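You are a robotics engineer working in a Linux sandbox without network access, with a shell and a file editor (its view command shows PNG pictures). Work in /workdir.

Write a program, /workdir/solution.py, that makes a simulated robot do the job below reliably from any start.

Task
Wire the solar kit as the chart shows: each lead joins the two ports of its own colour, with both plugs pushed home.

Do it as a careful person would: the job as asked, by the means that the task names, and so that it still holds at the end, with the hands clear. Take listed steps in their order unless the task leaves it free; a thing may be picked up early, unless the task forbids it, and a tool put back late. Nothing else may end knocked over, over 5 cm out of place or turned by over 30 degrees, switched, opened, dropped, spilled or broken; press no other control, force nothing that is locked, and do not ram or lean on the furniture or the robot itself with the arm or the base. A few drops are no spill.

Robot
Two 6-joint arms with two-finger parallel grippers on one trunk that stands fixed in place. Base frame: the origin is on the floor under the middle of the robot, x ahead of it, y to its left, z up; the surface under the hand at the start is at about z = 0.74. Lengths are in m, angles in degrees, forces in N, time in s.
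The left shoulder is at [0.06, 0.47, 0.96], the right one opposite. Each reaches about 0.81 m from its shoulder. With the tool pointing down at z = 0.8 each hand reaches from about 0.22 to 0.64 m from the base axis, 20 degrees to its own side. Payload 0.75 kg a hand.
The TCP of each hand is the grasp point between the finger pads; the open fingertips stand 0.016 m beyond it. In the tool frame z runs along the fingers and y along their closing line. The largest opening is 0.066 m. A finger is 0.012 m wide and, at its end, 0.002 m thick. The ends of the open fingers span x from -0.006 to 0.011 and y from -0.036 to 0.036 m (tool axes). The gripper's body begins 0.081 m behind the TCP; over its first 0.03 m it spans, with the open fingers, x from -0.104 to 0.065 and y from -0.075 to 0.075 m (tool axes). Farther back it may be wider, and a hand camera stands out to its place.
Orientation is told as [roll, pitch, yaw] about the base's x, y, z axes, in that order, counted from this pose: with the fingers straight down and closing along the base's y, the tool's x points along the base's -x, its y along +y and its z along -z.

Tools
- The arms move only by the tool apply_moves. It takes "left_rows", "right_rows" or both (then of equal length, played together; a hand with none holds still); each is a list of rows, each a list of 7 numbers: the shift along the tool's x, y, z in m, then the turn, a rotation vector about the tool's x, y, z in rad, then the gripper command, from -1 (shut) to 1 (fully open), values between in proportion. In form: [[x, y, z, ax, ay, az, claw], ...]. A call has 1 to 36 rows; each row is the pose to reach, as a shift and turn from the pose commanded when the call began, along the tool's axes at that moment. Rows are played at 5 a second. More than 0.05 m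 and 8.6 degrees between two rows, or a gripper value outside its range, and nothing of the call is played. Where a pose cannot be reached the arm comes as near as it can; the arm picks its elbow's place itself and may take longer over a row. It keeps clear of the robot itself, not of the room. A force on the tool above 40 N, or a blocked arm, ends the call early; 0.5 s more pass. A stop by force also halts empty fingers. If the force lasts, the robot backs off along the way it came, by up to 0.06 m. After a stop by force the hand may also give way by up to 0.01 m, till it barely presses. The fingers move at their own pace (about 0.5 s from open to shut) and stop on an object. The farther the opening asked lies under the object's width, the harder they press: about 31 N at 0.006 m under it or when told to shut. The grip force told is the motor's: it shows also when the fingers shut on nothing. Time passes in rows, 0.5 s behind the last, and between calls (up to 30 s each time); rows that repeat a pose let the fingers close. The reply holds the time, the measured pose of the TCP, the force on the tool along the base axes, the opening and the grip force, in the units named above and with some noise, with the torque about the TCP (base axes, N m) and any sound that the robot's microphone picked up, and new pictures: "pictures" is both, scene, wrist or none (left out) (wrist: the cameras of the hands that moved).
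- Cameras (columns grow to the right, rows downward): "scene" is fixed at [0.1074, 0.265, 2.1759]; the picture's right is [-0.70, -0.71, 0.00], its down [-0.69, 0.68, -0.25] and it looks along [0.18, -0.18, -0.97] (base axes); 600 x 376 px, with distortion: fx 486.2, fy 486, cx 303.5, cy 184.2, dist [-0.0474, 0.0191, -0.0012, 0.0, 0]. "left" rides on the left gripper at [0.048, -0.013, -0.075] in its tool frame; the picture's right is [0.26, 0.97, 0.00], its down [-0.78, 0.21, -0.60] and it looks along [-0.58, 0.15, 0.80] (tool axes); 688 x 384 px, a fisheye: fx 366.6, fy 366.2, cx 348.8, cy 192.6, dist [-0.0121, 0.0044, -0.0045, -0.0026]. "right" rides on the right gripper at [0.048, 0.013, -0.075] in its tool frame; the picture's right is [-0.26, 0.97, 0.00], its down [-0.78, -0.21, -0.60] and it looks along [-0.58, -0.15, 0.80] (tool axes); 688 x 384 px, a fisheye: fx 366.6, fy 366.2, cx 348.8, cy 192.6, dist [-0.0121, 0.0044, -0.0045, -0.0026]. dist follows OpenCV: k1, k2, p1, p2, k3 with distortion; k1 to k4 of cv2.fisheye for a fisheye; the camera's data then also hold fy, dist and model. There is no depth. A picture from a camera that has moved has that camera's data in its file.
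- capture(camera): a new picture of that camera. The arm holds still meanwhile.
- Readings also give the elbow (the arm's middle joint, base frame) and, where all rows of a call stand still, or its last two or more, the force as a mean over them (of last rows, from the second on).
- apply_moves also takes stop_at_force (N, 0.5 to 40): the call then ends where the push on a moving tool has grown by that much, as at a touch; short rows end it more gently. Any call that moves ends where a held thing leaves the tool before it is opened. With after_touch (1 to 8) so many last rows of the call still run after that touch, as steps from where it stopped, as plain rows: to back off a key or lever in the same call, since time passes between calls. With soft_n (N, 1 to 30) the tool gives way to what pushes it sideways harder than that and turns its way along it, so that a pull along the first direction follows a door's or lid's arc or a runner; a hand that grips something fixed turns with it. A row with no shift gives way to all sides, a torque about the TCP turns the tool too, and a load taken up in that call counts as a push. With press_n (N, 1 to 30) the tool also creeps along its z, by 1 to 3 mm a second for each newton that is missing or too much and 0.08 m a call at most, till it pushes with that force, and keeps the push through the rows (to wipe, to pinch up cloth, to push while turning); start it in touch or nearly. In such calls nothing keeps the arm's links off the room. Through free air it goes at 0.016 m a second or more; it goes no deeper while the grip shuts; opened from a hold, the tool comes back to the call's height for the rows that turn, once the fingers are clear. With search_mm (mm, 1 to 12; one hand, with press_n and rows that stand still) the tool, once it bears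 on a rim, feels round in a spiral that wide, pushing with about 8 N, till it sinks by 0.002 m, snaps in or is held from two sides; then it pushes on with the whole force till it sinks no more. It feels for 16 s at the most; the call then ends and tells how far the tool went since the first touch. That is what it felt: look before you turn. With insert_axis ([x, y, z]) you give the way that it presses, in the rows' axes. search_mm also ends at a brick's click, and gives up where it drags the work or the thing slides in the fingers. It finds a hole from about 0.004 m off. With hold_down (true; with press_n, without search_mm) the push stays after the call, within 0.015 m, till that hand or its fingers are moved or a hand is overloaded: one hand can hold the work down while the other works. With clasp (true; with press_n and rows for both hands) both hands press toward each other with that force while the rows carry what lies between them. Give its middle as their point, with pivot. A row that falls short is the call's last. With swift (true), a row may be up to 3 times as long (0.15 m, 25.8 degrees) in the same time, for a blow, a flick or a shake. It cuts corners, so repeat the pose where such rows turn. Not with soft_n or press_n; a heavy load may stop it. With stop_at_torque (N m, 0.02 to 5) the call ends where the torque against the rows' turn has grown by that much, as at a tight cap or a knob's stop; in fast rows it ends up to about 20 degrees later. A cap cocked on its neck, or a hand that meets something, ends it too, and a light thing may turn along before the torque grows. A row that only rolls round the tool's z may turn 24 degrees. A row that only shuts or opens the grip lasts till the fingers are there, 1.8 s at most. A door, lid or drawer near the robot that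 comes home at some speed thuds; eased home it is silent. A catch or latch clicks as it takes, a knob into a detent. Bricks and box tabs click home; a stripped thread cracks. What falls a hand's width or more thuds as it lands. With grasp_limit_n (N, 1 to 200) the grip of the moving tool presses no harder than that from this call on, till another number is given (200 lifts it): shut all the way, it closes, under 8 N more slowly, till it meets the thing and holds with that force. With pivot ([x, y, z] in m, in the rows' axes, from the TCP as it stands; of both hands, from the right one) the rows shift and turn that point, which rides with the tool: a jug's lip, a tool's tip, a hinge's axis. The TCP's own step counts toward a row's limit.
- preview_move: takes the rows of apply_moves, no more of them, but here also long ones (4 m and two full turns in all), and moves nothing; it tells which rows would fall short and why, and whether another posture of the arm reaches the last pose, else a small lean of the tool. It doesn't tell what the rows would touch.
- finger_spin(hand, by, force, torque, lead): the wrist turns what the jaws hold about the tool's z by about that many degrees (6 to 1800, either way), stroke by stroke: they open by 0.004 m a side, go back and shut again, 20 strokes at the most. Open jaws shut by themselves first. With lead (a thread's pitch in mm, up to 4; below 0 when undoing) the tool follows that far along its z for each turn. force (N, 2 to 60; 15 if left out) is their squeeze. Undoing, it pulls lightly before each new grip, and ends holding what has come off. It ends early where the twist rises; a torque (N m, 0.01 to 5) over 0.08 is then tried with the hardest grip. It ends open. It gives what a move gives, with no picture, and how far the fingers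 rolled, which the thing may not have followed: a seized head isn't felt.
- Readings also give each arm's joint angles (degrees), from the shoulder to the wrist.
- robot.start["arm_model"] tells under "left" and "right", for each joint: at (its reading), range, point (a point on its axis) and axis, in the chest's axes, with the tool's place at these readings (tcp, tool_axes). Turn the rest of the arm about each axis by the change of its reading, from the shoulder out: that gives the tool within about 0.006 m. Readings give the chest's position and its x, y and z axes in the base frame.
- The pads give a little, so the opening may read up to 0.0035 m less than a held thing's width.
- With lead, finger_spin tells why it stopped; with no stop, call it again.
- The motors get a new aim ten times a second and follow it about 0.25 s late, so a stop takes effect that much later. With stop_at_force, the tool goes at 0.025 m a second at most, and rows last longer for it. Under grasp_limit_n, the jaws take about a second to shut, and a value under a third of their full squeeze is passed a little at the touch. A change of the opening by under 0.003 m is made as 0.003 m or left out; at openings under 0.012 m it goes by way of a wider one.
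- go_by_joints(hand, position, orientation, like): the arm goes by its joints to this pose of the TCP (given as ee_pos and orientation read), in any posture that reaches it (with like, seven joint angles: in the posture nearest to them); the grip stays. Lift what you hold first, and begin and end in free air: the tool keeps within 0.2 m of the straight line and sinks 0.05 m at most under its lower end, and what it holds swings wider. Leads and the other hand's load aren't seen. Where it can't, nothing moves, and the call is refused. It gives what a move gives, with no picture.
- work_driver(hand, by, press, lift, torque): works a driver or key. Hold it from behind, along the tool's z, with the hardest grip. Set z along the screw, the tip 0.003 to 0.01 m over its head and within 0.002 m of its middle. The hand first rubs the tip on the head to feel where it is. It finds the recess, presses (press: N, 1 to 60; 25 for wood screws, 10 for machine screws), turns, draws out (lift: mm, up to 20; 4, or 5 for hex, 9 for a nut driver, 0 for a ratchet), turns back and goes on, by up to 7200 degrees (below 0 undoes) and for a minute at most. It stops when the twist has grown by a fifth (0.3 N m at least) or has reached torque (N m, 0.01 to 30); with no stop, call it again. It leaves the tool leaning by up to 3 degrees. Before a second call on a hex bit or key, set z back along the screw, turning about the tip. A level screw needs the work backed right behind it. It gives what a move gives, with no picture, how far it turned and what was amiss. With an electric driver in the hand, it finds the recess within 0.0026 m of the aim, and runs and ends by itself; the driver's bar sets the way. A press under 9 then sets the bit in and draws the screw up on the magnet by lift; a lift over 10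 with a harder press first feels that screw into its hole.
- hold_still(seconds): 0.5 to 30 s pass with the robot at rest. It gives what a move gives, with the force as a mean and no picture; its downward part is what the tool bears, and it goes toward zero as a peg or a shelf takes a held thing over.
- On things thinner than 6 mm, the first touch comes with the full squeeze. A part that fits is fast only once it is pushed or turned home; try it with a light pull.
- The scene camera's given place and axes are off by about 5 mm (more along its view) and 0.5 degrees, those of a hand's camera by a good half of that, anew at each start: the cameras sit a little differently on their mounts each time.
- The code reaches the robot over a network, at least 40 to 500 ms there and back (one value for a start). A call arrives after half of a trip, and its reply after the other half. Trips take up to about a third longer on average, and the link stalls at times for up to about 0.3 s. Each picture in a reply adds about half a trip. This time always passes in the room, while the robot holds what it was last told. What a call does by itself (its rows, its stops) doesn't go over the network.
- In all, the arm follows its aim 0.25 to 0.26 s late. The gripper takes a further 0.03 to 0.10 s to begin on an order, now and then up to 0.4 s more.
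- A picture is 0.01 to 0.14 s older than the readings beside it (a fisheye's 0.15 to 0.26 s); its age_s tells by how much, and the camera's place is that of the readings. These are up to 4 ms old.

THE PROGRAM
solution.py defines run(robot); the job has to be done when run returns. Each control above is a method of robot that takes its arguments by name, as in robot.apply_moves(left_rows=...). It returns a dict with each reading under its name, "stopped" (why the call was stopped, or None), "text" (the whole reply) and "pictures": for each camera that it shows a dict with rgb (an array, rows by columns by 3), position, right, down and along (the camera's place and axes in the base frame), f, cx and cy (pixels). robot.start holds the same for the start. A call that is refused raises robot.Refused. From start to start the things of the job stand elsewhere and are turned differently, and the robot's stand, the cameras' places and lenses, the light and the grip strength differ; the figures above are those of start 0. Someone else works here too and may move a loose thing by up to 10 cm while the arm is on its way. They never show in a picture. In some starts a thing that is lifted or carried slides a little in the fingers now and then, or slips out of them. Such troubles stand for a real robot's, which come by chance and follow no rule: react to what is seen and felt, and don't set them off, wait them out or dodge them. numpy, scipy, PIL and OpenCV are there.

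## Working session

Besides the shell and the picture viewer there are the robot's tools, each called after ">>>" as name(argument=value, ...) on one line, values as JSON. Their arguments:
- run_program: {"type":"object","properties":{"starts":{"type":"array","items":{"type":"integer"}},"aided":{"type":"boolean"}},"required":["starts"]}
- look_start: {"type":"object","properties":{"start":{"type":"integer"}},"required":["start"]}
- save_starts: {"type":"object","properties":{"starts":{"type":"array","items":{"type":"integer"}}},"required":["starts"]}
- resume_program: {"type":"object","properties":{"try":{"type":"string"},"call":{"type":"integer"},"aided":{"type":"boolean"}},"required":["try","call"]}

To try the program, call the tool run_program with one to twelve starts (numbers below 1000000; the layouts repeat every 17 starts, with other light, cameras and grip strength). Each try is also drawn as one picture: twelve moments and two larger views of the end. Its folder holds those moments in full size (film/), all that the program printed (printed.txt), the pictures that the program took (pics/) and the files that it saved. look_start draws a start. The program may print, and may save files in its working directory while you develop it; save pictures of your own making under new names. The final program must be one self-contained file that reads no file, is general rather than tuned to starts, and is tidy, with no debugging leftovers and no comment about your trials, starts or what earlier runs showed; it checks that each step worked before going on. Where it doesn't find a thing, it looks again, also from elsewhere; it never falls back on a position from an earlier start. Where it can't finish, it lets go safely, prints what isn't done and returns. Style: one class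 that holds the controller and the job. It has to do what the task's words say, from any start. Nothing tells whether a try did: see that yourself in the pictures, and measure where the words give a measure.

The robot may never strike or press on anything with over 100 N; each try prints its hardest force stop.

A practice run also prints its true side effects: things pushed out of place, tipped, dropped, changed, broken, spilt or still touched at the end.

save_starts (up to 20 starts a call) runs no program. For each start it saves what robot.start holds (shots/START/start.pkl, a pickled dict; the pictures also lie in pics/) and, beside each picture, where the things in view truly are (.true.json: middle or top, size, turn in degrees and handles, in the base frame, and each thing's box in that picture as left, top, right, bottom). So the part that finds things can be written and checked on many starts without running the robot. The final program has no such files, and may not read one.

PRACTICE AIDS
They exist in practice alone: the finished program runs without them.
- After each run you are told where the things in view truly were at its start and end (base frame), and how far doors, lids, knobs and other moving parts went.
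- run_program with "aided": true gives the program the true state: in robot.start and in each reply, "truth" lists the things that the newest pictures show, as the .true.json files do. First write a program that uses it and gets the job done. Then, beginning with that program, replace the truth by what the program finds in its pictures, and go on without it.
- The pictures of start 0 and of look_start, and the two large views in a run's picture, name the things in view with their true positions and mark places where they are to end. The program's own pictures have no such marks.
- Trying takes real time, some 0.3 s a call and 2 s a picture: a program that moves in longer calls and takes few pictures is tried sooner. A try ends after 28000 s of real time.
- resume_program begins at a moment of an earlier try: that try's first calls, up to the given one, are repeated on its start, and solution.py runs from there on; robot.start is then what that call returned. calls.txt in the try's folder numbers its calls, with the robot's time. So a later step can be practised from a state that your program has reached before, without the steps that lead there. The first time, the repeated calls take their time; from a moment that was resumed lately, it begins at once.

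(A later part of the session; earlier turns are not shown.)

```bash
cd /workdir && cat src/b_robot.py
```

```text
class SolarKitWiring:
    """Controller for both arms, and the job."""

    def __init__(self, robot):
        self.robot = robot
        self.reading = robot.start
        chest = np.array(robot.start["chest position"])
        self.arm = {hand: read_arm(robot.start["arm_model"][hand], chest) for hand in HANDS}
        self.errors = {hand: np.zeros(12) for hand in HANDS}
        self.aim = {hand: self.read_pose(hand) for hand in HANDS}
        self.goal = dict(self.aim)
        self.lag = {hand: np.zeros(6) for hand in HANDS}
        self.opening = {hand: FULL_OPENING for hand in HANDS}
        self.face = np.eye(4)
        self.middle = 0.0
        self.ports = []
        self.loose = []
        self.held = {}
        self.snapped = False
        self.sightings = []

    # ------------------------------------------------------------ where the hands are

    def joints(self, hand):
        return np.radians(self.reading[hand + "_joint angles"])[JOINTS]

    def read_pose(self, hand):
        angles, place = self.reading[hand + "_orientation"], self.reading[hand + "_ee_pos"]
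        return turned(*angles, at=place) @ FINGERS_DOWN

    def correction(self, hand, angles, errors=None):
        """The motion from a hand's pose as the motors read it to its true pose."""
        offsets = (self.errors[hand] if errors is None else errors)[:6]
        arm = self.arm[hand]
        return links(arm, angles + offsets)[-1] @ np.linalg.inv(links(arm, angles)[-1])

    def pose(self, hand):
        return self.correction(hand, self.joints(hand)) @ self.read_pose(hand)

    def posture(self, hand, poses):
        """Joint readings for a true tool pose, or a stack of them."""
        return solve_joints(self.arm[hand], poses) - self.errors[hand][:6]

    def margin(self, hand, poses):
        """Degrees that the joints have to spare at these poses; below zero where one is barred."""
        corners = np.einsum("...ij,kj->...ki", poses, GRIPPER_CORNERS)[..., :3]
        depth, along, _ = np.moveaxis(carried(inverse(self.face), corners), -1, 0)
        tall = np.abs(along - self.middle) > CONTROLLER_HALF_WIDTH
        floor = np.select([tall & (depth > 0.014), tall & (depth > -0.002), depth > -0.004,
                           corners[..., 0] < STAND_FRONT], OBSTACLE_TOPS, TABLE + 0.02)
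        margin = joint_margin(self.arm[hand], self.posture(hand, poses))
        return np.where((corners[..., 2] > floor).all(-1), margin, -180)

    def margin_along(self, hand, first, last):
        """The same for straight strokes, on which the wrist must not swing round."""
        swing = np.abs(self.posture(hand, first) - self.posture(hand, last)).max(-1)
        margin = np.minimum(self.margin(hand, first), self.margin(hand, last))
        return np.where(swing < 1.0, margin, -180)

    def reachable(self, hand, poses):
        return [pose for pose in poses if not np.isnan(self.posture(hand, pose)).any()]

    # ------------------------------------------------------------ moving

    def path(self, hand, goals, pace):
        """Commands through the goals: straight where the joints allow, turning by the joints."""
        arm, pose = self.arm[hand], self.aim[hand]
        angles = solve_joints(arm, pose)
        if not np.abs(angles - self.joints(hand)).max() < 0.5:
            angles = self.joints(hand)
        commands = []
        for goal in goals:
            end = self.posture(hand, goal)
            if np.isnan(end).any():
                raise Trouble(f"the {hand} hand cannot reach {np.round(goal[:3, 3], 3)}")
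            target = nudged(inverse(self.correction(hand, end)) @ goal, self.lag[hand])
            first, last = gap(pose, tool_at(arm, angles)), gap(target, tool_at(arm, end))

            def poses(count, straight):
                shares = np.linspace(0, 1, count + 1)
                stack = np.array([nudged(tool_at(arm, angles + share * (end - angles)),
                                         first + share * (last - first)) for share in shares])
                if straight:
                    stack[:, :3, 3] = np.linspace(pose[:3, 3], target[:3, 3], count + 1)
                return stack

            straight = joint_margin(arm, solve_joints(arm, poses(20, True)[2:-2])).min() > 0
            fine = poses(20, straight)
            steps = 20 * np.array([gap(*pair) for pair in zip(fine[1:], fine)])
            shift, turn = np.linalg.norm(steps.reshape(-1, 2, 3), axis=2).max(0)
            count = int(1 + max(shift / pace, turn / 0.135, np.abs(end - angles).max() / 0.16))
            commands += list(poses(count, straight)[1:])
            pose, angles = target, end
        return commands

    def play(self, commands, **options):
        """One call of apply_moves. Tells whether all of its rows were played."""
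        rows = {}
        for hand, poses in commands.items():
            claw = float(np.clip(2 * self.opening[hand] / FULL_OPENING - 1, -1, 1))
            steps = [gap(inverse(self.aim[hand]) @ pose, np.eye(4)) for pose in poses]
            rows[hand + "_rows"] = [step.tolist() + [claw] for step in steps]
        try:
            self.reading = self.robot.apply_moves(**rows, **options)
        except self.robot.Refused as refusal:
            raise Trouble(f"a move was refused: {refusal}") from None
        self.snapped |= "snap" in self.reading["text"]
        whole = not self.reading["stopped"] and "out of reach" not in self.reading["text"]
        for hand in HANDS:
            if not whole:
                self.aim[hand] = self.read_pose(hand)
            elif hand in commands:
                self.aim[hand] = commands[hand][-1]
        return whole

    def move(self, goals, pace=0.035, rest=0, **options):
        """Take the hands through their lists of true poses. Tells whether they got through."""
        commands = {hand: self.path(hand, poses, pace) or [self.aim[hand]]
                    for hand, poses in goals.items()}
        count = max(map(len, commands.values())) + rest
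        for hand, poses in commands.items():
            poses += poses[-1:] * (count - len(poses))
            self.goal[hand] = goals[hand][-1] if goals[hand] else self.goal[hand]
        for first in range(0, count, 36):
            if not self.play({hand: poses[first:first + 36] for hand, poses in commands.items()},
                             **options):
                return False
        return True

    def settle(self, hand, share=1.0):
        """Learn how far the arm rests from its goal, so that the next move makes up for it."""
        miss = gap(self.goal[hand], self.pose(hand))
        self.lag[hand] = np.clip(self.lag[hand] + share * miss, -MOST_LAG, MOST_LAG)

    def stroke(self, hand, *goals, pace=0.012):
        if not self.move({hand: list(goals)}, pace, rest=1):
            raise Trouble(f"the {hand} hand was stopped on its way")

    def set_fingers(self, hand, opening):
        self.opening[hand] = opening
        self.move({hand: []}, rest=2)

    # ------------------------------------------------------------ looking and calibrating

    def look(self, hand, at_ports=False):
        """A new picture of a hand's camera; one of the ports also refines the calibration."""
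        view = self.take_in(hand, self.robot.capture(camera=hand)["pictures"][hand])
        if at_ports and self.note_rings(view):
            self.calibrate()
            view.pose = self.camera(hand, view.joints, view.read, self.errors[hand])
        return view

    def take_in(self, hand, picture):
        read = np.eye(4)
        axes = np.array([picture["right"], picture["down"], picture["along"]]).T
        read[:3, :3], read[:3, 3] = Rotation.from_matrix(axes).as_matrix(), picture["position"]
        view = Record(hand=hand, rgb=np.asarray(picture["rgb"], np.float32), read=read,
                      joints=self.joints(hand), lens=np.r_[np.flip(picture["dist"]), 1.0],
                      focal=np.array([picture["f"], picture["fy"]]),
                      middle=np.array([picture["cx"], picture["cy"]]))
        view.smooth, view.likeness = cv2.GaussianBlur(view.rgb, (0, 0), 0.7), {}
        view.labels = lead_pixels(view.smooth)
        view.pose = self.camera(hand, view.joints, read, self.errors[hand])
        return view

    def camera(self, hand, angles, read, errors):
        return self.correction(hand, angles, errors) @ read @ frame(errors[6:9], errors[9:])

    def note_rings(self, view):
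        """Match the rings in a picture with the ports, adding ports not seen before."""
        count = len(self.sightings)
        for ring in find_rings(view, self.face):
            depth, along, height = carried(inverse(self.face), ring.place)
            known = len(self.sightings) > 20
            if abs(ring.place[2] - TABLE - PORT_HEIGHT) > 0.035 or ring.place[0] > 0.7 or (
                    known and np.hypot(depth, height) > 0.025):
                continue
            colour = colour_name(ring.rgb)
            same = [port for port in self.ports
                    if port.colour == colour and abs(port.along - along) < 0.06]
            if not same:
                same = [Record(colour=colour, along=along, index=len(self.ports), seen=0,
                               roll=0, grip=None, home=False)]
                self.ports += same
            same[0].seen += 1
            self.sightings.append(Record(
                hand=view.hand, joints=view.joints, read=view.read, port=same[0].index,
                colour=colour, rgb=ring.rgb, ray=ring.ray @ view.pose[:3, :3],
                range=np.linalg.norm(ring.place - view.pose[:3, 3])))
        return len(self.sightings) > count

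    def calibrate(self):
        """Fit joint offsets, camera mounts and the row of ports to all sightings of rings."""
        spread = np.r_[np.radians([1.5, 1, 1, 2, 3, 3]), [0.003] * 3, np.radians([0.35] * 3)]
        stacks = {}
        for hand in HANDS:
            seen = [vars(s) for s in self.sightings if s.hand == hand]
            if seen:
                stacks[hand] = Record(**{key: np.array([s[key] for s in seen]) for key in seen[0]})

        def unpack(values):
            errors = dict(zip(HANDS, values[:24].reshape(2, 12)))
            return errors, frame((values[24], 0, values[25]), (0, 0, values[26])), values[27:]

        def misfit(values):
            errors, face, along = unpack(values)
            parts = [(values[25:26] - TABLE - PORT_HEIGHT) / 0.0005, values[26:27] / 0.2]
            parts += [errors[hand] / spread for hand in HANDS]
            for hand, seen in stacks.items():
                eyes = self.camera(hand, seen.joints, seen.read, errors[hand])
                offset = face[:3, 3] + np.outer(along[seen.port], face[:3, 1]) - eyes[:, :3, 3]
                local = np.einsum("nij,ni->nj", eyes[:, :3, :3], offset)
                parts += [(unit(local) - seen.ray).ravel() / 0.002,
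                          (np.linalg.norm(local, axis=1) / seen.range - 1) / 0.03]
            return np.concatenate(parts)

        start = np.r_[self.errors["left"], self.errors["right"], self.face[0, 3] or 0.55,
                      TABLE + PORT_HEIGHT, np.radians(heading(self.face)),
                      [port.along for port in self.ports]]
        fit = least_squares(misfit, start, loss="soft_l1", f_scale=2.0, x_scale=0.01, max_nfev=12)
        self.errors, self.face, along = unpack(fit.x)
        for port, place in zip(self.ports, along):
            port.along = place
```

```bash
cd /workdir && cat src/b_zjob.py
```

```text
    def survey_kit(self):
        """Look at the ports from many sides, which calibrates both arms, till all are known."""
        routes = {"left": STATIONS, "right": STATIONS[:1] + STATIONS[:0:-1]}
        for aside in (0.0, 0.025, -0.015):
            for stations in zip(*routes.values()):
                self.move({hand: [hand_pose((x, SIDE[hand] * (y + aside), z), lean,
                                            SIDE[hand] * yaw, SIDE[hand] * roll)]
                           for hand, (x, y, z, lean, yaw, roll) in zip(HANDS, stations)}, rest=2)
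                for hand in HANDS:
                    self.look(hand, at_ports=True)
            sure = [port for colour in COLOURS for port in self.ports_of(colour) if port.seen > 1]
            if len(sure) == 2 * len(COLOURS):
                break
        if len(sure) < len(COLOURS):
            raise Trouble("the kit's ports were not found")
        self.middle = np.median([port.along for port in sure])

    def ports_of(self, colour):
        """The two ports of a colour, from left to right."""
        ports = sorted((port for port in self.ports if port.colour == colour),
                       key=lambda port: -port.seen)
        return sorted(ports[:2], key=lambda port: -port.along)

    def home(self, port, roll=None):
        """The pose of a plug that is pushed home in a port."""
        return self.face @ turned(port.roll if roll is None else roll, at=(-BODY[0], port.along, 0))

    # ------------------------------------------------------------ getting about

    def travel(self, hand, *goals):
        """Up, across and down to the goals, with the other hand out of the way."""
        other = HANDS[hand == "left"]
        if SIDE[hand] * (goals[-1][1, 3] - self.goal[other][1, 3]) < 0.38:
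            self.park(other)
        self.lag[hand] = np.zeros(6)
        start = self.pose(hand)
        route = [shifted(start, z=-0.04)] if start[2, 3] < TABLE + 0.04 else []
        for pose in (route[0] if route else start).copy(), goals[0].copy():
            pose[0, 3] = min(pose[0, 3], self.face[0, 3] - 0.06)
            pose[2, 3] = max(pose[2, 3], TRAVEL_HEIGHT)
            route.append(pose)
        self.stroke(hand, *self.reachable(hand, route), *goals,
                    pace=0.027 if hand in self.held else 0.042)

    def park(self, hand):
        self.travel(hand, hand_pose((0.35, SIDE[hand] * 0.44, 0.92), 0))

    # ------------------------------------------------------------ finding plugs

    def scan(self, place, slant=0.0):
        """Look down on a place on the table and note the plugs that lie there."""
        options = []
        for hand, yaw, back in product(HANDS, (0, -20, 20, -40, 40), (0.07, 0.10, 0.04)):
            pose = shifted(hand_pose((*place[:2], LYING), 0, yaw), back, -SIDE[hand] * 0.02, -0.17)
            pose[0, 3] = np.clip(pose[0, 3], 0.26, self.face[0, 3] - 0.1)
            cost = distance(pose, self.goal[hand]) + abs(yaw - slant) / 100 + 8 * abs(back - 0.07)
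            options.append((self.margin(hand, pose) < 3, cost, hand, pose))
        *_, hand, pose = min(options, key=lambda option: option[:2])
        self.opening[hand] = FULL_OPENING
        self.travel(hand, pose)
        view = self.look(hand)
        seated = [Record(colour=port.colour, pose=self.home(port))
                  for port in self.ports if port.grip]
        view.plugs = find_plugs(view, self.face[0, 3], seated)
        for plug in view.plugs:
            plug.aside = np.linalg.norm(plug.pose[:2, 3] - place[:2])
        self.loose = view.plugs + [
            old for old in self.loose
            if all(new.colour != old.colour or distance(new.pose, old.pose) > 0.03
                   for new in view.plugs)]
        return view

    def find(self, colour):
        """The loose plugs of a colour as they lie now; the second may stay hidden."""
        filled = [port for port in self.ports_of(colour) if port.grip]
        wanted = 2 - len(filled)
        known = [plug for plug in self.loose if plug.colour == colour][:wanted]
        hints = [plug.pose[:2, 3] for plug in known]
        if hints and np.ptp(hints, axis=0).max() < 0.12:
            hints = [np.mean(hints, 0)]
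        likely = np.mean(hints, 0) if hints else np.array([0.42, filled[0].along if filled else 0])
        elsewhere = [np.array([0.42, y]) for y in np.arange(-0.48, 0.5, 0.12)
                     if all(abs(y - port.along) < LEAD_REACH + 0.08 for port in filled)]
        elsewhere.sort(key=lambda place: np.linalg.norm(place - likely))
        looks = [(place, 0) for place in hints + elsewhere[:3]]
        looks += [(place, slant) for place in hints for slant in (-40, 40)]
        looks += [(place, 0) for place in elsewhere[3:]]
        looks += [(place - (0.1, 0), 40 * np.sign(place[1])) for place in elsewhere]
        found = []
        for count, (place, slant) in enumerate(looks, 1):
            plugs = [plug for plug in self.scan(place, slant).plugs if plug.colour == colour]
            if plugs and min(plug.aside for plug in plugs) > 0.07:
                place = max(plugs, key=lambda plug: plug.score).pose[:2, 3]
                plugs = [plug for plug in self.scan(place, slant).plugs if plug.colour == colour]
            found += [plug for plug in plugs if (plug.aside < 0.07 or plug.score > 0.75)
                      and all(distance(plug.pose, other.pose) > 0.012 for other in found)]
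            if len(found) >= wanted or (found and count > len(hints)):
                found = sorted(found, key=lambda plug: -plug.score)[:wanted]
                known.sort(key=lambda plug: -distance(plug.pose, found[0].pose))
                self.loose = (found + known)[:wanted] + [
                    plug for plug in self.loose if plug.colour != colour]
                return found
        raise Trouble(f"no loose {colour} plug was found")

    def shut_in(self, plug):
        """Whether the kit or a seated plug leaves the fingers no room at a lying plug."""
        behind = shifted(plug.pose, -0.02)[:2, 3]
        return carried(inverse(self.face), plug.pose[:3, 3])[0] > -0.018 or any(
            np.linalg.norm(shifted(self.home(port), -0.02)[:2, 3] - behind) < 0.035
            for port in self.ports if port.grip)

    # ------------------------------------------------------------ planning

    def grip(self, hand, poses, lean, turn=0, twist=0, tilt=0):
        """A way to grip plugs at these poses, and its worth. A plug gripped askew lines up."""
        hold, askew = hand_pose(GRIP_POINT, lean, turn), turned(tilt, 0, twist)
        grasp = poses @ askew @ hold
        margin = self.margin_along(hand, shifted(grasp, z=-0.05), grasp)
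        cost = 0.15 * abs(lean - 44) + turn / 60 + 0.4 * abs(twist) + 0.5 * abs(tilt)
        return Record(hand=hand, hold=hold, askew=askew, opening=NARROW_OPENING + 0.0004 * abs(twist),
                      worth=np.where(margin > 2, np.minimum(margin, 10) - cost, -np.inf))

    def roll_for(self, hand, hold, port):
        """The roll about the pin that suits the arm best at a port, and its worth."""
        rolls = np.arange(-30, 31, 10)
        homes = np.array([self.home(port, roll) for roll in rolls])
        margin = self.margin_along(hand, shifted(homes, -0.075) @ hold, homes @ hold)
        pushing = joint_margin(self.arm[hand], self.posture(hand, shifted(homes, 0.015) @ hold))
        margin = np.minimum(margin, pushing)
        worth = np.where(margin > 3, np.minimum(margin, 12) - 0.15 * np.abs(rolls), -np.inf)
        return rolls[worth.argmax()], worth.max()

    def direct_grips(self, poses, port):
        """Grips with which plugs at these poses can go straight into the port."""
        options = []
        for hand, lean in product(HANDS, LEANS):
            _, onward = self.roll_for(hand, hand_pose(GRIP_POINT, lean - 2), port)
            for twist in (0, -9, 9) if onward > -np.inf else ():
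                options.append(self.grip(hand, poses, lean, twist=twist))
                options[-1].worth += onward
        return options

    def direct_grip(self, plug, port):
        best = max(self.direct_grips(plug.pose, port), key=lambda grip: grip.worth)
        return best if best.worth > -np.inf else None

    # ------------------------------------------------------------ handling a plug

    def close_on(self, hand, plug, hold, askew=np.eye(4)):
        """Bring the open fingers down along their own line and grip the plug by its sides."""
        for back in (0.026, 0.010, 0):
            self.stroke(hand, shifted(plug.pose @ askew @ hold, z=-back))
            self.settle(hand, 0.6)
        self.set_fingers(hand, 0.0)
        if self.reading[hand + "_opening"] < 0.003:
            raise Trouble(f"the fingers missed the {plug.colour} plug")
        self.held[hand] = Record(colour=plug.colour, hold=hold.copy())
        self.held[hand].hold[[0, 2], 3] = (inverse(plug.pose) @ self.pose(hand))[[0, 2], 3]
        return 0.0115 < self.reading[hand + "_opening"] < 0.0145

    def pick(self, plug, grip):
        """Look at a lying plug from close by and grip it."""
        hand = grip.hand
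        above = turned(yaw=heading(plug.pose), at=plug.pose[:3, 3]) @ grip.askew @ grip.hold
        self.opening[hand] = grip.opening
        self.travel(hand, *self.reachable(hand, [shifted(above, z=-0.09)]), shifted(above, z=-0.05))
        self.settle(hand)
        seen = best_fit(self.look(hand), plug.colour, plug.pose, DOUBT_LYING,
                        propped(plug.pose, plug.eye), DOUBT_PROPPED)
        if seen.score < 0.5:
            raise Trouble(f"the {plug.colour} plug is not where it was")
        seen.pose = turned(yaw=heading(seen.pose), at=seen.pose[:3, 3])
        seen.pose[2, 3] = max(seen.pose[2, 3], LYING)
        square = self.close_on(hand, seen, grip.hold, grip.askew)
        self.loose = [other for other in self.loose if other is not plug]
        if not square:
            raise Trouble(f"the {plug.colour} plug is not squarely in the fingers")

    def held_pose(self, hand):
        return self.pose(hand) @ inverse(self.held[hand].hold)

    def measure_hold(self, hand, at_ports=False):
        """Look how the plug sits in the fingers."""
        held = self.held[hand]
        if self.reading[hand + "_opening"] < 0.008:
            raise Trouble(f"the {held.colour} plug has slipped out")
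        view = self.look(hand, at_ports)
        slid = [self.held_pose(hand) @ turned(pitch=pitch, at=(x, 0, 0))
                for x, pitch in product((-0.006, 0, 0.006), (-20, 0, 20))]
        plug = best_fit(view, held.colour, self.held_pose(hand), DOUBT_HELD, slid, DOUBT_HELD)
        if plug.score < 0.5:
            raise Trouble(f"the {held.colour} plug has slipped")
        held.hold = inverse(plug.pose) @ self.pose(hand)

    def let_go(self, hand):
        """Open the fingers and draw them back along their own line."""
        self.set_fingers(hand, NARROW_OPENING)
        self.held.pop(hand, None)
        away = [shifted(self.pose(hand), z=-0.055), raised(self.pose(hand), 0.04)]
        self.move({hand: self.reachable(hand, away)[:1]}, pace=0.015, rest=1)

    def lay_down(self, hand, spot):
        held = self.held[hand]
        self.travel(hand, raised(spot, 0.04) @ held.hold)
        self.settle(hand)
        self.measure_hold(hand)
        self.stroke(hand, raised(spot, 0.015) @ held.hold)
        self.settle(hand, 0.6)
        self.stroke(hand, raised(spot, 0.001) @ held.hold)
        self.let_go(hand)
        self.loose.insert(0, Record(colour=held.colour, pose=spot))

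    def give_up(self, hand):
        """Set down what a hand holds a little farther from the kit, and open the fingers."""
        if hand in self.held:
            pose, lowered = self.pose(hand), self.pose(hand)
            places = np.arange(0.3, self.face[0, 3] - 0.09, 0.02)
            for x in places[np.abs(places - pose[0, 3] + 0.06).argsort()]:
                lowered[[0, 2], 3] = x, LYING + GRIP_POINT[2] + 0.008
                route = [raised(lowered, 0.025), lowered]
                if self.margin_along(hand, *route) > 0 and self.reading[hand + "_opening"] > 0.002:
                    self.move({hand: route}, pace=0.012, rest=1)
                    break
            self.loose.insert(0, Record(colour=self.held[hand].colour, pose=self.held_pose(hand)))
        if self.opening[hand] < NARROW_OPENING:
            self.let_go(hand)

    def tow(self, hand, mate, far):
        """Carry the held plug as near to y = far as it goes, so that its cord draws its mate."""
        start = self.held_pose(hand)[1, 3]
        spots = np.array([turned(yaw=yaw, at=(x, y, TRAVEL_HEIGHT))
                          for y in np.linspace(np.clip(far, -TOW_LIMIT, TOW_LIMIT), start, 30)
                          for yaw in np.sign(far - start) * np.array([0, 30, 60])
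                          for x in (0.37, 0.42, 0.33)])
        spot = spots[(self.margin(hand, spots @ self.held[hand].hold) > 5).argmax()]
        self.travel(hand, spot @ self.held[hand].hold)
        slack = LEAD_REACH - distance(spot, mate.pose)
        if slack < 0:
            mate.pose = nudged(mate.pose, slack * unit((mate.pose - spot)[:3, 3]) * (1, 1, 0))

    # ------------------------------------------------------------ pushing a plug home

    def pin_at(self, hand, port):
        """How far the held pin is short of home, and how far across the port's axis."""
        x, *across = carried(inverse(self.home(port)) @ self.held_pose(hand), PIN_TIP) - PIN_TIP
        return -x, np.array(across)

    def holding(self, hand, port, short, across=(0, 0)):
        """The tool's pose that holds the plug there."""
        return shifted(self.home(port), -short, *across) @ self.held[hand].hold

    def press(self, hand, port, short, across, force):
        """Push along the pin, by aiming each soft joint as far on as that force bends it."""
        arm, (ahead, aside) = self.arm[hand], self.face[:3, :2].T
        angles = solve_joints(arm, self.holding(hand, port, short, across))
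        lever = levers(arm, angles, carried(self.held_pose(hand), PIN_TIP))
        waist = force * lever[0] @ ahead
        excess = waist - np.clip(waist, -MOST_WAIST_TORQUE, MOST_WAIST_TORQUE)
        load = force * ahead - aside * excess / (lever[0] @ aside)
        return self.move({hand: [tool_at(arm, angles + lever @ load / JOINT_STIFFNESS)]}, 0.008, 1)

    def line_up(self, hand, port, aim):
        """Bring the pin into the port's mouth in ever shorter strokes."""
        for count, (short, share) in enumerate(APPROACH + 2 * APPROACH[-1:], 1):
            self.stroke(hand, self.holding(hand, port, short, aim), pace=0.009)
            self.settle(hand, share)
            short, across = self.pin_at(hand, port)
            if count >= len(APPROACH) and np.linalg.norm(across - aim) < 0.0013:
                break
        if short > 2 * PIN_DEPTH or np.linalg.norm(across - aim) > 0.003:
            raise Trouble(f"something holds the {port.colour} plug back")
        self.stroke(hand, self.holding(hand, port, PIN_DEPTH - 0.001, aim))

    def push(self, hand, port, aim, patience):
        """Push ever harder till the plug snaps in. A pin on the rim gets only so much force.

        The push tends to tip the plug's rear up, so the hand is held down against that."""
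        self.snapped, start = False, None
        short, across = self.pin_at(hand, port)
        for force in PUSH_FORCES:
            steer = aim + (across - aim) * (0.5, -0.5) - (0, 0.0005)
            free = self.press(hand, port, short - 0.001, steer, force)
            before, (short, across) = short, self.pin_at(hand, port)
            start = short if start is None else start
            on_rim = force >= patience and short > max(PIN_DEPTH - 0.003, start - 0.002)
            bound = before - short < 0.0004 and np.linalg.norm(self.reading[hand + "_force"]) > 34
            if self.snapped or not free or on_rim or bound or across[1] - aim[1] > 0.003:
                break
        self.press(hand, port, short, across, 0)
        return self.snapped

    def is_started(self, hand, port):
        """Whether the held plug is so far and so straight in the port that it stays there."""
        if self.pin_at(hand, port)[0] > PIN_DEPTH / 2:
            return False
        self.measure_hold(hand)
        slope = (inverse(self.home(port)) @ self.held_pose(hand))[2, 0]
        return self.pin_at(hand, port)[0] < PIN_DEPTH - 0.002 and abs(slope) < 0.11

    def draw_out(self, hand, port):
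        """Pull the held plug back, ever harder, till its pin is clear of the port."""
        for force in PULL_FORCES:
            self.press(hand, port, self.pin_at(hand, port)[0] + 0.003, (0, 0), -force)
            if self.reading[hand + "_opening"] < 0.008:
                break
            if self.pin_at(hand, port)[0] > 2 * PIN_DEPTH:
                port.grip, port.home = None, False
                return self.stroke(hand, self.holding(hand, port, 0.05), pace=0.015)
        self.leave(hand, port, port.home)
        raise Trouble(f"the {port.colour} plug would not come out")

    def insert(self, hand, port):
        """Line the held plug up with the port and push it in; after a miss, try beside it."""
        held, misses = self.held[hand], []
        port.roll, _ = self.roll_for(hand, held.hold, port)
        for patience in (16, 16, 20, 20, 26, 26):
            self.travel(hand, raised(self.holding(hand, port, 0.09), 0.03),
                        self.holding(hand, port, 0.075))
            self.settle(hand)
            self.measure_hold(hand, at_ports=True)
            port.roll, worth = self.roll_for(hand, held.hold, port)
            if worth == -np.inf or not -0.005 < carried(held.hold, FINGERTIP)[0] < BODY[0]:
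                raise Trouble(f"the {held.colour} plug sits badly in the fingers")
            aim = next_aim(misses)
            self.line_up(hand, port, aim)
            misses.append(self.pin_at(hand, port)[1])
            snapped = self.push(hand, port, aim, patience)
            if snapped or self.is_started(hand, port):
                return self.leave(hand, port, snapped)
            self.draw_out(hand, port)
        raise Trouble(f"the {held.colour} plug did not find its hole")

    def leave(self, hand, port, home):
        """Let go of a plug in its port, and see that it stays."""
        port.grip = Record(hand=hand, hold=hand_pose(GRIP_POINT, lean_of(self.held[hand].hold)))
        port.home = home
        self.let_go(hand)
        self.check(port)

    def check(self, port):
        """Look whether a plug is in the port, and how deep; in doubt, look from farther off."""
        hand, home, fits = port.grip.hand, self.home(port), []
        while True:
            view = self.look(hand)
            fits.append(best_fit(view, port.colour, home, DOUBT_SEATED, [shifted(home, -0.005)],
                                 DOUBT_SEATED))
            bare = any(np.linalg.norm(ring.place - carried(home, (BODY[0], 0, 0))) < 0.015
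                       for ring in find_rings(view, self.face))
            if bare or fits[-1].score > 0.5 or len(fits) > 1:
                break
            self.stroke(hand, raised(self.pose(hand), 0.04))
        plug = max(fits, key=lambda fit: fit.score)
        if bare or plug.score < 0.33:
            self.loose.insert(0, Record(colour=port.colour, pose=shifted(home, -0.04)))
            port.grip, port.home = None, False
            raise Trouble(f"a {port.colour} plug has come out")
        short = -(inverse(home) @ plug.pose)[0, 3]
        port.home &= short < 0.003 or plug.score < 0.5
        return Record(colour=port.colour, pose=shifted(home, -np.clip(short, 0, PIN_DEPTH)))

    def inspect(self, port):
        """Go to a seated plug and look at it."""
        hand, grasp = port.grip.hand, self.home(port) @ port.grip.hold
        self.opening[hand] = NARROW_OPENING
        self.travel(hand, *self.reachable(hand, [shifted(grasp, z=-0.09)]), shifted(grasp, z=-0.055))
        self.settle(hand)
        return self.check(port)

    def take_seated(self, port):
        """Grip a plug that is in its port."""
        hand = port.grip.hand
        if not self.close_on(hand, self.inspect(port), port.grip.hold):
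            self.let_go(hand)
            raise Trouble(f"a cord is in the way of the {port.colour} plug")
        return hand

    def push_again(self, port):
        """A plug that is gripped askew binds in its port; a new grip frees it."""
        hand = self.take_seated(port)
        if self.push(hand, port, np.zeros(2), 20):
            return self.leave(hand, port, True)
        self.draw_out(hand, port)
        self.insert(hand, port)

    # ------------------------------------------------------------ the job

    def relay(self, plug, mate, port):
        """Lay a plug on a free spot from which a hand can take it to its port."""
        spots = np.array([turned(yaw=yaw, at=(x, y, LYING)) for yaw in (-40, -20, 0, 20, 40)
                          for x in np.arange(0.32, self.face[0, 3] - 0.08, 0.02)
                          for y in np.arange(*np.sort([-0.1, 0.3] * np.sign([port.along])), 0.015)])
        for other in self.ports_of(plug.colour):
            if other.grip:
                away = np.linalg.norm((spots - self.home(other))[:, :3, 3], axis=1)
                spots = spots[away < LEAD_REACH - 0.04]
        onward = -25 * np.abs(spots[:, 1, 3] - port.along)
        for swing, least in ((0, -np.inf), (25 * np.sign(port.along), -8)):
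            grips = self.direct_grips(spots @ turned(yaw=swing), port)
            onward += np.max([grip.worth for grip in grips], 0).clip(least) / 2
        ways = []
        for hand, lean, turn in product(HANDS, (44, 35, 26, 13, 0), (0, 180)):
            grip = max((self.grip(hand, plug.pose, lean, turn, twist, tilt)
                        for twist, tilt in product((0, -9, 9), (0, -25, 25))),
                       key=lambda grip: grip.worth)
            if grip.worth > -np.inf:
                margin = self.margin_along(hand, raised(spots @ grip.hold, 0.04), spots @ grip.hold)
                ways.append((grip, grip.worth + onward + np.where(margin > 2, margin, -np.inf).clip(max=10)))
        worth = np.array([worth for _, worth in ways])
        if not np.isfinite(worth).any():
            raise Trouble(f"no hand can take the {plug.colour} plug")
        middle = np.median(spots[worth.max(0) > worth.max() - 6, 1, 3])
        worth -= 150 * clutter(self.scan(np.array([0.39, middle])), spots)
        worth -= 300 * (np.abs(spots[:, 1, 3] - middle) - 0.09).clip(0)
        way, spot = np.unravel_index(worth.argmax(), worth.shape)
        grip, spot = ways[way][0], spots[spot]
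        self.pick(plug, grip)
        if mate and distance(mate.pose, spot) > LEAD_REACH - 0.1:
            self.tow(grip.hand, mate, 0.2 * np.sign(port.along))
        self.lay_down(grip.hand, spot)

    def mate_of(self, colour, plug=None):
        """The other loose plug of a lead, where it was last seen."""
        return next((other for other in self.loose if other.colour == colour and other is not plug),
                    None)

    def free_lead(self, port):
        """Unplug a lead again, to draw its other plug into the open by the cord."""
        hand = self.take_seated(port)
        self.draw_out(hand, port)
        mate = self.mate_of(port.colour) or Record(pose=self.home(port))
        self.tow(hand, mate, SIDE[hand] * (TOW_LIMIT if SIDE[hand] * mate.pose[1, 3] < 0.16 else -0.2))
        self.insert(hand, port)

    def advance(self, colour, troubles):
        """Take one plug of a lead to its port, or nearer to it. The farther port comes first."""
        ports = [port for port in self.ports_of(colour) if not port.home]
        for port in ports:
            if port.grip:
                return self.push_again(port)
        if len(ports) == 1 and troubles % 3 == 2:
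            return self.free_lead(next(port for port in self.ports_of(colour) if port.home))
        plugs = self.find(colour)
        middle = np.mean([plug.pose[1, 3] for plug in self.loose if plug.colour == colour])
        ports.sort(key=lambda port: -abs(port.along - middle))
        if middle * ports[-1].along > 0 and abs(ports[0].along - middle) > LEAD_REACH - 0.13:
            ports.reverse()
        port, *other = ports
        plugs.sort(key=lambda plug: plug.crowding - 0.2 * bool(self.direct_grip(plug, port))
                   + abs(plug.pose[1, 3] - port.along) / 2, reverse=troubles % 2 == 1)
        plug = min(plugs, key=self.shut_in)
        if self.shut_in(plug) and troubles < 2:
            raise Trouble(f"the {colour} plug lies too near the kit")
        grip, mate = self.direct_grip(plug, port), self.mate_of(colour, plug)
        if not grip:
            return self.relay(plug, mate, port)
        self.pick(plug, grip)
        if mate and other:
            side = SIDE[grip.hand]
            way = side * (other[0].along - mate.pose[1, 3])
            if way > 0.15 or way > 0 and not self.direct_grip(mate, other[0]):
                self.tow(grip.hand, mate, other[0].along + side * LEAD_REACH)
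        self.insert(grip.hand, port)

    def attempt(self, step, *arguments):
        """Do a step, and free the hands if it goes wrong. Tells whether it went well."""
        try:
            step(*arguments)
        except Trouble as trouble:
            print(trouble)
            for hand in HANDS:
                self.give_up(hand)
            return False
        return True

    def is_wired(self, colour):
        return sum(port.home for port in self.ports_of(colour)) == 2

    def wire(self, colour):
        troubles = 0
        for _ in range(9):
            if self.is_wired(colour):
                break
            before = sum(port.home for port in self.ports)
            freeing = troubles % 3 == 2
            troubles += not self.attempt(self.advance, colour, troubles) or freeing
            if sum(port.home for port in self.ports) > before:
                troubles = 0

    def way(self, colour):
        """How far a lead lies from its ports."""
        places = [plug.pose[1, 3] for plug in self.loose if plug.colour == colour] or [1.0]
        return abs(np.median(places) - np.mean([port.along for port in self.ports_of(colour)]))

    def wire_all(self, order):
        """Wire the leads, look at every plug again, and go back to what is left."""
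        for _ in range(3):
            for colour in order:
                self.wire(colour)
            for port in sorted(self.ports, key=lambda port: port.along):
                if port.grip:
                    self.attempt(self.inspect, port)
            if all(map(self.is_wired, order)):
                break

    def run(self):
        if self.attempt(self.survey_kit):
            for y in (0.0, 0.2, 0.4, -0.2, -0.4):
                self.attempt(self.scan, np.array([0.42, y]))
            # Leads that stay near their place come first: wired, they cannot be dragged along.
            self.wire_all(sorted((colour for colour in COLOURS if len(self.ports_of(colour)) == 2),
                                 key=self.way))
            for hand in HANDS:
                self.attempt(self.park, hand)
        left = [colour for colour in COLOURS if not self.is_wired(colour)]
        print("Not wired: " + ", ".join(left) if left else "All leads are wired.")


def run(robot):
    SolarKitWiring(robot).run()
```

```bash
cd /workdir && cat dev/x5.py; cat src/z_dev.py; cat build.sh
```

```text
CORD_LYING = TABLE + 0.003
def find_cord(view, colour):
    eye = view.pose[:3, 3]
    places = np.stack(np.meshgrid(np.arange(TABLE_BACK, 0.5, 0.0015),
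                                  np.arange(-0.3, 0.3, 0.0015) + eye[1], [CORD_LYING]), -1)[:, :, 0]
    own = labels_at(view, places) == LABEL[colour]
    own &= np.linalg.norm(places - eye, axis=-1) < 1.7 * (eye[2] - TABLE)
    depth = ndimage.gaussian_filter(1.0 * own, 1.5)
    middles = places[own & (depth > 0.4)]
    middles = middles[::1 + len(middles) // 1500]
    turns = np.array([turned(yaw=yaw) for yaw in range(0, 180, 10)])
    def shown(probes):
        return labels_at(view, middles[:, None, None] + np.array([carried(t, probes) for t in turns]))
    along = (shown(list(product(np.arange(-0.012, 0.0121, 0.003), (-0.001, 0.001), [0]))) == LABEL[colour]).mean(-1)
    beside = (~(shown(list(product(np.arange(-0.012, 0.0121, 0.003), np.r_[-15:-5:2, 7:16:2] / 1000, [0]))) < 0)).mean(-1)
    score = along - beside
    out = []
    best = score.max(1)
    for i in np.argsort(-best):
        k = score[i].argmax()
        if best[i] > 0.4 and all(np.linalg.norm(middles[i] - o.pose[:3, 3]) > 0.008 for o in out):
            out.append(Record(pose=nudged(turns[k], middles[i]), score=along[i, k], crowding=beside[i, k]))
    return out

def cord_hold(lean, turn, tilt):
    hold = turned(tilt, 0, turn) @ hand_pose((0, 0, 0), lean)
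    tips = np.array([(x, 0, 0.016) for x in (-0.006, 0.011)]) @ hold[:3, :3].T
    low = tips[tips[:, 2].argmin()] if abs(lean) > 5 else tips.mean(0)
    hold[:3, 3] = -low - (0, 0, CORD_LYING - TABLE)
    return hold

def side_scan(w, y):
    hand = 'left' if y > 0 else 'right'
    w.opening[hand] = FULL_OPENING
    w.travel(hand, hand_pose((0.35, y + SIDE[hand] * 0.07, 0.93), 0, -SIDE[hand] * 90))
    return w.look(hand)

def carry(w, colour, y, lane, yaw, hands=HANDS):
    view = side_scan(w, y)
    plugs = [p for p in find_plugs(view, w.face[0, 3], []) if p.colour == colour]
    print('plugs', [_pp(p) for p in plugs])
    plugs = plugs or [p for p in w.loose if p.colour == colour]
    cord = find_cord(view, colour)
    poses = np.array([c.pose for c in cord])
    ends = np.array([p.pose[:3, 3] for p in plugs])
    leg = np.linalg.norm(poses[:, None, :3, 3] - ends, axis=-1).min(1)
    apex = poses[leg.argmax()]
    toward = ends.mean(0) - apex[:3, 3]
    course = np.degrees(np.arctan2(toward[1], toward[0]))
    off = np.linalg.norm(poses[:, :3, 3] - apex[:3, 3], axis=1)
    print('cord', len(cord), 'apex', apex[:3, 3] * 1000, 'leg', leg.max() * 1000, 'course', course)
    base = -300 * off - 60 * np.array([c.crowding for c in cord])
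    best = None
    for hand, lean, turn, twist, tilt in product(hands, (-20, 0, 15, 30, 45), (0, 180), (0, -20, 20), (0, -15, 15)):
        hold = cord_hold(lean, turn + twist, tilt)
        grasp = poses @ hold
        rel = inverse(turned(yaw=course, at=apex[:3, 3])) @ grasp
        end = turned(yaw=yaw, at=(0.28, lane, CORD_LYING)) @ rel
        margin = np.minimum(w.margin_along(hand, shifted(grasp, z=-0.05), grasp), w.margin_along(hand, raised(end, 0.05), end))
        worth = base + np.where(margin > 2, np.minimum(margin, 10), -np.inf) - abs(lean) / 10 - abs(twist) / 8 - abs(tilt) / 4
        i = worth.argmax()
        if best is None or worth[i] > best[0]:
            best = worth[i], hand, hold, cord[i], end[i], (lean, turn, twist, tilt, off[i] * 1000)
    worth, hand, hold, c, end, how = best
    _say(w, 'CARRY', colour, hand, worth, how, c.pose[:3, 3] * 1000, heading(c.pose), c.crowding)
    w.opening[hand] = 0.02
    w.travel(hand, shifted(c.pose @ hold, z=-0.05)); w.settle(hand)
    near = min(find_cord(w.look(hand), colour), key=lambda o: distance(o.pose, c.pose))
    d = (inverse(c.pose) @ near.pose)[:3, 3]
    print('refine', d * 1000, heading(near.pose))
    grasp = shifted(c.pose, y=d[1]) @ hold
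    for back in (0.026, 0.010):
        w.stroke(hand, shifted(grasp, z=-back)); w.settle(hand, 0.6)
    w.stroke(hand, raised(grasp, -0.003)); _say(w, 'down', _state(w, hand), grasp[2, 3] * 1000)
    w.set_fingers(hand, 0)
    w.look(hand)
    w.lag[hand] = np.zeros(6)
    def at(pose, dx, dz):
        for lean in range(0, 60, 5):
            p = nudged(pose, (dx, 0, dz)) @ turned(pitch=lean * (1 if 1 else 1)) if 0 else nudged(pose, np.r_[dx, 0, dz, -SIDE[hand] * np.radians(lean), 0, 0])
            if w.margin(hand, p) > 2: return p
        raise Trouble('no reach')
    w.stroke(hand, at(grasp, 0.01, 0.06), at(grasp, 0.05, 0.16), pace=0.02); _say(w, 'half', _state(w, hand)); w.robot.capture(camera='scene')
    w.stroke(hand, at(grasp, 0.08, 0.30), pace=0.02); _say(w, 'up', _state(w, hand)); w.robot.capture(camera='scene'); w.look(hand)
    ahead = np.array([np.cos(np.radians(yaw)), np.sin(np.radians(yaw)), 0])
    arc = [at(nudged(end, ahead * dx), 0, dz) for dx, dz in ((0.15, 0.30), (0.15, 0.24), (0.12, 0.20), (0.07, 0.14), (0.03, 0.07), (0.005, 0.02))]
    w.stroke(hand, arc[0], pace=0.02); w.robot.hold_still(seconds=1.0); w.robot.capture(camera='scene'); _say(w, 'over', _state(w, hand))
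    w.stroke(hand, *arc[1:3], pace=0.012); w.robot.capture(camera='scene')
    w.stroke(hand, *arc[3:], pace=0.012); w.settle(hand, 0.6); w.stroke(hand, raised(end, 0.003)); _say(w, 'laid', _state(w, hand))
    w.let_go(hand); w.robot.capture(camera='scene')
    view = side_scan(w, lane + 0.1 * ahead[1])
    print('after', [_pp(p) + _true(p) for p in find_plugs(view, w.face[0, 3], [])])
    w.robot.capture(camera='scene')

def experiment(w):
    Y = lambda c: np.mean([p.pose[1, 3] for p in w.loose if p.colour == c])
    print([_pp(p) for p in w.loose])
    for c, lane, yaw in (('purple', -0.57, 15), ('white', 0.12, 0), ('green', 0.0, 0), ('yellow', 0.40, 10)):
        w.attempt(carry, w, c, Y(c), lane, yaw)


# ======================= development wrapper
import pickle as _pickle, time as _time, traceback as _tb, sys as _sys, os as _os
np.set_printoptions(linewidth=220,suppress=True,precision=1)
_LOG=dict(calls=[],views=[],fits=[],events=[])
_print=print; _files={}
def _file(name,mode):
    if name not in _files: _files[name]=open(name,mode)
    return _files[name]
def print(*a): _print(*a,file=_file('log.txt','w'),flush=True)
class _Abort(Exception): pass
class _Robot:
    def __init__(s,r): s.r=r; s.start=r.start; s.Refused=r.Refused; s.n=0; s.truth=[]
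    def __getattr__(s,name):
        f=getattr(s.r,name)
        def call(**k):
            try: rep=f(**k)
            finally: s.n+=1
            s.truth=rep.get('truth',[])
            _LOG['calls'].append((name,k,{'n':s.n,**{a:b for a,b in rep.items() if a!='pictures'}}))
            if name=='capture':
                p=rep['pictures'][k['camera']]
                f2=_file('pics.pkl','wb'); _LOG.setdefault('index',{})[s.n]=f2.tell()
                _pickle.dump(dict(p,rgb=cv2.imencode('.png',np.asarray(p['rgb'],np.uint8))[1],truth=s.truth),f2); f2.flush()
            return rep
        return call
def _say(w,*a): print('%3d %5.0f'%(w.robot.n,w.reading['t']),*a)
def _extra(r): return [l.replace('the force on the tool passed its limit at','force').split('(the read')[0].split('; the comm')[0][:90] for l in r['text'].split('\n') if not l.startswith(('left_','right_','t:','chest','left joints','right joints','stops so far','taken','truth'))] or ''
def _wrap(name,before=None,after=None):
    if not hasattr(SolarKitWiring,name): return
    f=getattr(SolarKitWiring,name)
    def g(w,*a,**k):
        if before: before(w,*a,**k)
        r=f(w,*a,**k)
        if after: after(w,r,*a,**k)
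        return r
    setattr(SolarKitWiring,name,g)
def _callers():
    f=_sys._getframe(2); out=[]
    while f:
        if not f.f_code.co_name.startswith(('_','<')) and f.f_code.co_name not in ('g','move','stroke'): out.append(f.f_code.co_name)
        f=f.f_back
    return out
def _state(w,hand):
    m=gap(w.goal[hand],w.pose(hand)); r=w.reading
    return '%s P%s miss%s F%s op %.1f'%(hand[0],(w.pose(hand)[:3,3]*1000).round(),m[:3]*1000,np.round(r[hand+'_force']),r[hand+'_opening']*1000)
def _view(w,v,hand,*a,**k):
    v.n=w.robot.n; v.tool=w.pose(hand)
    _LOG['views'].append({k:x for k,x in vars(v).items() if k in ('n','hand','pose','read','joints','lens','focal','middle','tool')})
    _LOG['views'][-1].update(caller=_callers()[0],face=w.face,seated=[(p.colour,w.home(p)) for p in w.ports if p.grip])
_wrap('look',after=_view)
def _moved(w,ok,goals,*a,**k):
    caller=_callers()[0]
    for hand in goals:
        if caller=='line_up' and hand in w.held:
            s,c=w.pin_at(hand,w._port); w._trail.append('%.1f(%.1f,%.1f)'%(s*1000,*(c*1000)))
        if caller!='press' and (not ok or caller in _VERBOSE or _extra(w.reading)): _say(w,'    ',caller,_state(w,hand),_extra(w.reading))
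_VERBOSE={'set_fingers'}
_wrap('move',after=_moved)
def _pressed(w,r,hand,port,short,across,force):
    s,c=w.pin_at(hand,port); t=w.reading['text']
    w._trail.append('F%d:%.1f(%.1f,%.1f)[%.0f]%s'%(force,s*1000,*(c*1000),np.linalg.norm(w.reading[hand+'_force']),_extra(w.reading)))
    if force==0: _say(w,'     push',' '.join(w._trail[3:] if w._trail[0][0]!='F' else w._trail)); w._trail=[]
_wrap('press',after=_pressed)
def _logfit(name):
    f=globals()[name]
    def g(view,colour,guess,doubt,*a,**k):
        r=f(view,colour,guess,doubt,*a,**k); caller=_sys._getframe(1).f_code.co_name
        if caller in ('best_fit','<genexpr>'): return r
        _LOG['fits'].append(dict(n=getattr(view,'n',None) or _W.robot.n,caller=caller,colour=colour,guess=guess,doubt=doubt,pose=r.pose,score=r.score))
        if caller!='find_plugs':
            d=gap(inverse(guess)@r.pose,np.eye(4)); print('%3d       '%_W.robot.n,'    fit',caller,colour,'%.2f'%r.score,d[:3]*1000,np.degrees(d[3:]),_true(r))
        return r
    globals()[name]=g
_logfit('fit_plug'); _logfit('best_fit')
def _true(p):
    T=[t for t in _W.robot.truth if t['name']==p.colour+' plug']
    if not T: return ''
    t=min(T,key=lambda t:np.linalg.norm(t['centre']-p.pose[:3,3])); return 'true%s yaw%+.0f tilt%d'%(((t['centre']-p.pose[:3,3])*1000).round(),(t['yaw']-heading(p.pose))%180-90,t['tilt'])
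_pp=lambda p:'%s(%.0f,%.0f,%.0f)%.2f/%.2f'%(p.colour[:3],p.pose[0,3]*1000,p.pose[1,3]*1000,heading(p.pose),p.score,getattr(p,'crowding',0))
_lean=lambda h:np.degrees(np.arctan2(h[0,2],-h[2,2]))
_wrap('scan',after=lambda w,v,place,*a,**k:_say(w,'  scan',v.hand[0],(np.array(place[:2])*1000).round(),' '.join(map(_pp,v.plugs))))
_wrap('pick',before=lambda w,p,g,*a,**k:_say(w,'PICK',g.hand,_pp(p),'lean %.0f askew %s at %.0f worth %.1f'%(_lean(g.hold),np.degrees(gap(g.askew,np.eye(4))[3:]).round(),g.hold[0,3]*1000,g.worth)))
def _ins(w,hand,port):
    w._port=port; w._trail=[]; _say(w,'INSERT',hand,port.colour,'%.0f'%(port.along*1000),'roll %.0f worth %.1f'%w.roll_for(hand,w.held[hand].hold,port))
_wrap('insert',before=_ins)
def _again(word):
    def f(w,port): w._port=port; w._trail=[]; _say(w,word,port.colour)
    return f
_wrap('push_again',before=_again('AGAIN')); _wrap('free_lead',before=_again('FREE'))
def _drawn(w,*a): _say(w,'     DRAW',' '.join(w._trail)); w._trail=[]
_wrap('draw_out',after=_drawn)
_wrap('leave',after=lambda w,r,hand,port,*a:_say(w,'WIRED' if port.home else 'STARTED' if port.grip else 'EMPTY',port.colour))
def _order(w,order): w._order=order
_wrap('wire_all',before=_order)
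def _held_picture(w,r,hand,port,*a):
    if r and _HELD_PICTURE:
        v=w.look(hand); _LOG['events'].append(dict(kind='snap',n=w.robot.n,hand=hand,colour=port.colour,home=w.home(port),tool=w.pose(hand),hold=w.held[hand].hold))
_HELD_PICTURE=False
_wrap('push',after=_held_picture)
_wrap('lay_down',before=lambda w,hand,s,*a:_say(w,'LAY',hand,s[:2,3]*1000,'%.0f'%heading(s)))
_wrap('tow',after=lambda w,r,hand,mate,far:_say(w,'TOW',hand,'%.0f'%(far*1000),w.held_pose(hand)[:3,3]*1000,'%.0f'%heading(w.held_pose(hand))))
def _cal(w,*a):
    _say(w,'CAL',len(w.sightings),w.face[:3,3]*1000,'%.2f'%heading(w.face),' '.join('%s%d/%d'%(p.colour[:3],round(float(p.along)*1000),p.seen) for p in sorted(w.ports,key=lambda p:-p.along)))
_wrap('survey_kit',after=_cal)
def _checkpoint(w,*a):
    if _SCENE: w.robot.capture(camera='scene')
    _say(w,'== ADVANCE',*a); _pickle.dump({k:v for k,v in vars(w).items() if k not in ('robot','reading')},open('ck_%d.pkl'%w.robot.n,'wb'))
    w._steps=getattr(w,'_steps',0)+1
    if w._steps-1.5*sum(p.home for p in w.ports)>_PATIENCE: raise _Abort()
_SCENE=True; _PATIENCE=14
_wrap('advance',before=_checkpoint)
def run(robot):
    global _W
    t=_time.process_time(); print(_time.ctime()); _W=w=SolarKitWiring(_Robot(robot))
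    if robot.start['t']>1:
        name=open('/workdir/dev/resume.txt').read().strip(); vars(w).update(_pickle.load(open(name,'rb'))); w._steps=1.5*sum(p.home for p in w.ports)
        w.robot.n=int(name.split('ck_')[1][:-4])
    try: globals().get('experiment',(lambda w:(w.wire_all(w._order),w.park('left'),w.park('right'))) if w.ports else SolarKitWiring.run)(w)
    except Exception: print(_tb.format_exc())
    _cal(w); print(_time.ctime(),'cpu %.0f'%(_time.process_time()-t),'wired',sum(p.home for p in w.ports))
    _print('wired',sum(p.home for p in w.ports),'t %.0f'%w.reading['t'],'steps',getattr(w,'_steps',0))
    w.robot.capture(camera='scene')
    _LOG['end']=dict(face=w.face,errors=w.errors,ports=[vars(p) for p in w.ports],sightings=[vars(s) for s in w.sightings])
    _pickle.dump(_LOG,open('log.pkl','wb'))
#!/bin/sh
# usage: build.sh [extra files]   (no argument: the clean program)
cd /workdir && cat src/[ab]_*.py "$@" > solution.py && python -m py_compile solution.py && wc -l solution.py
```

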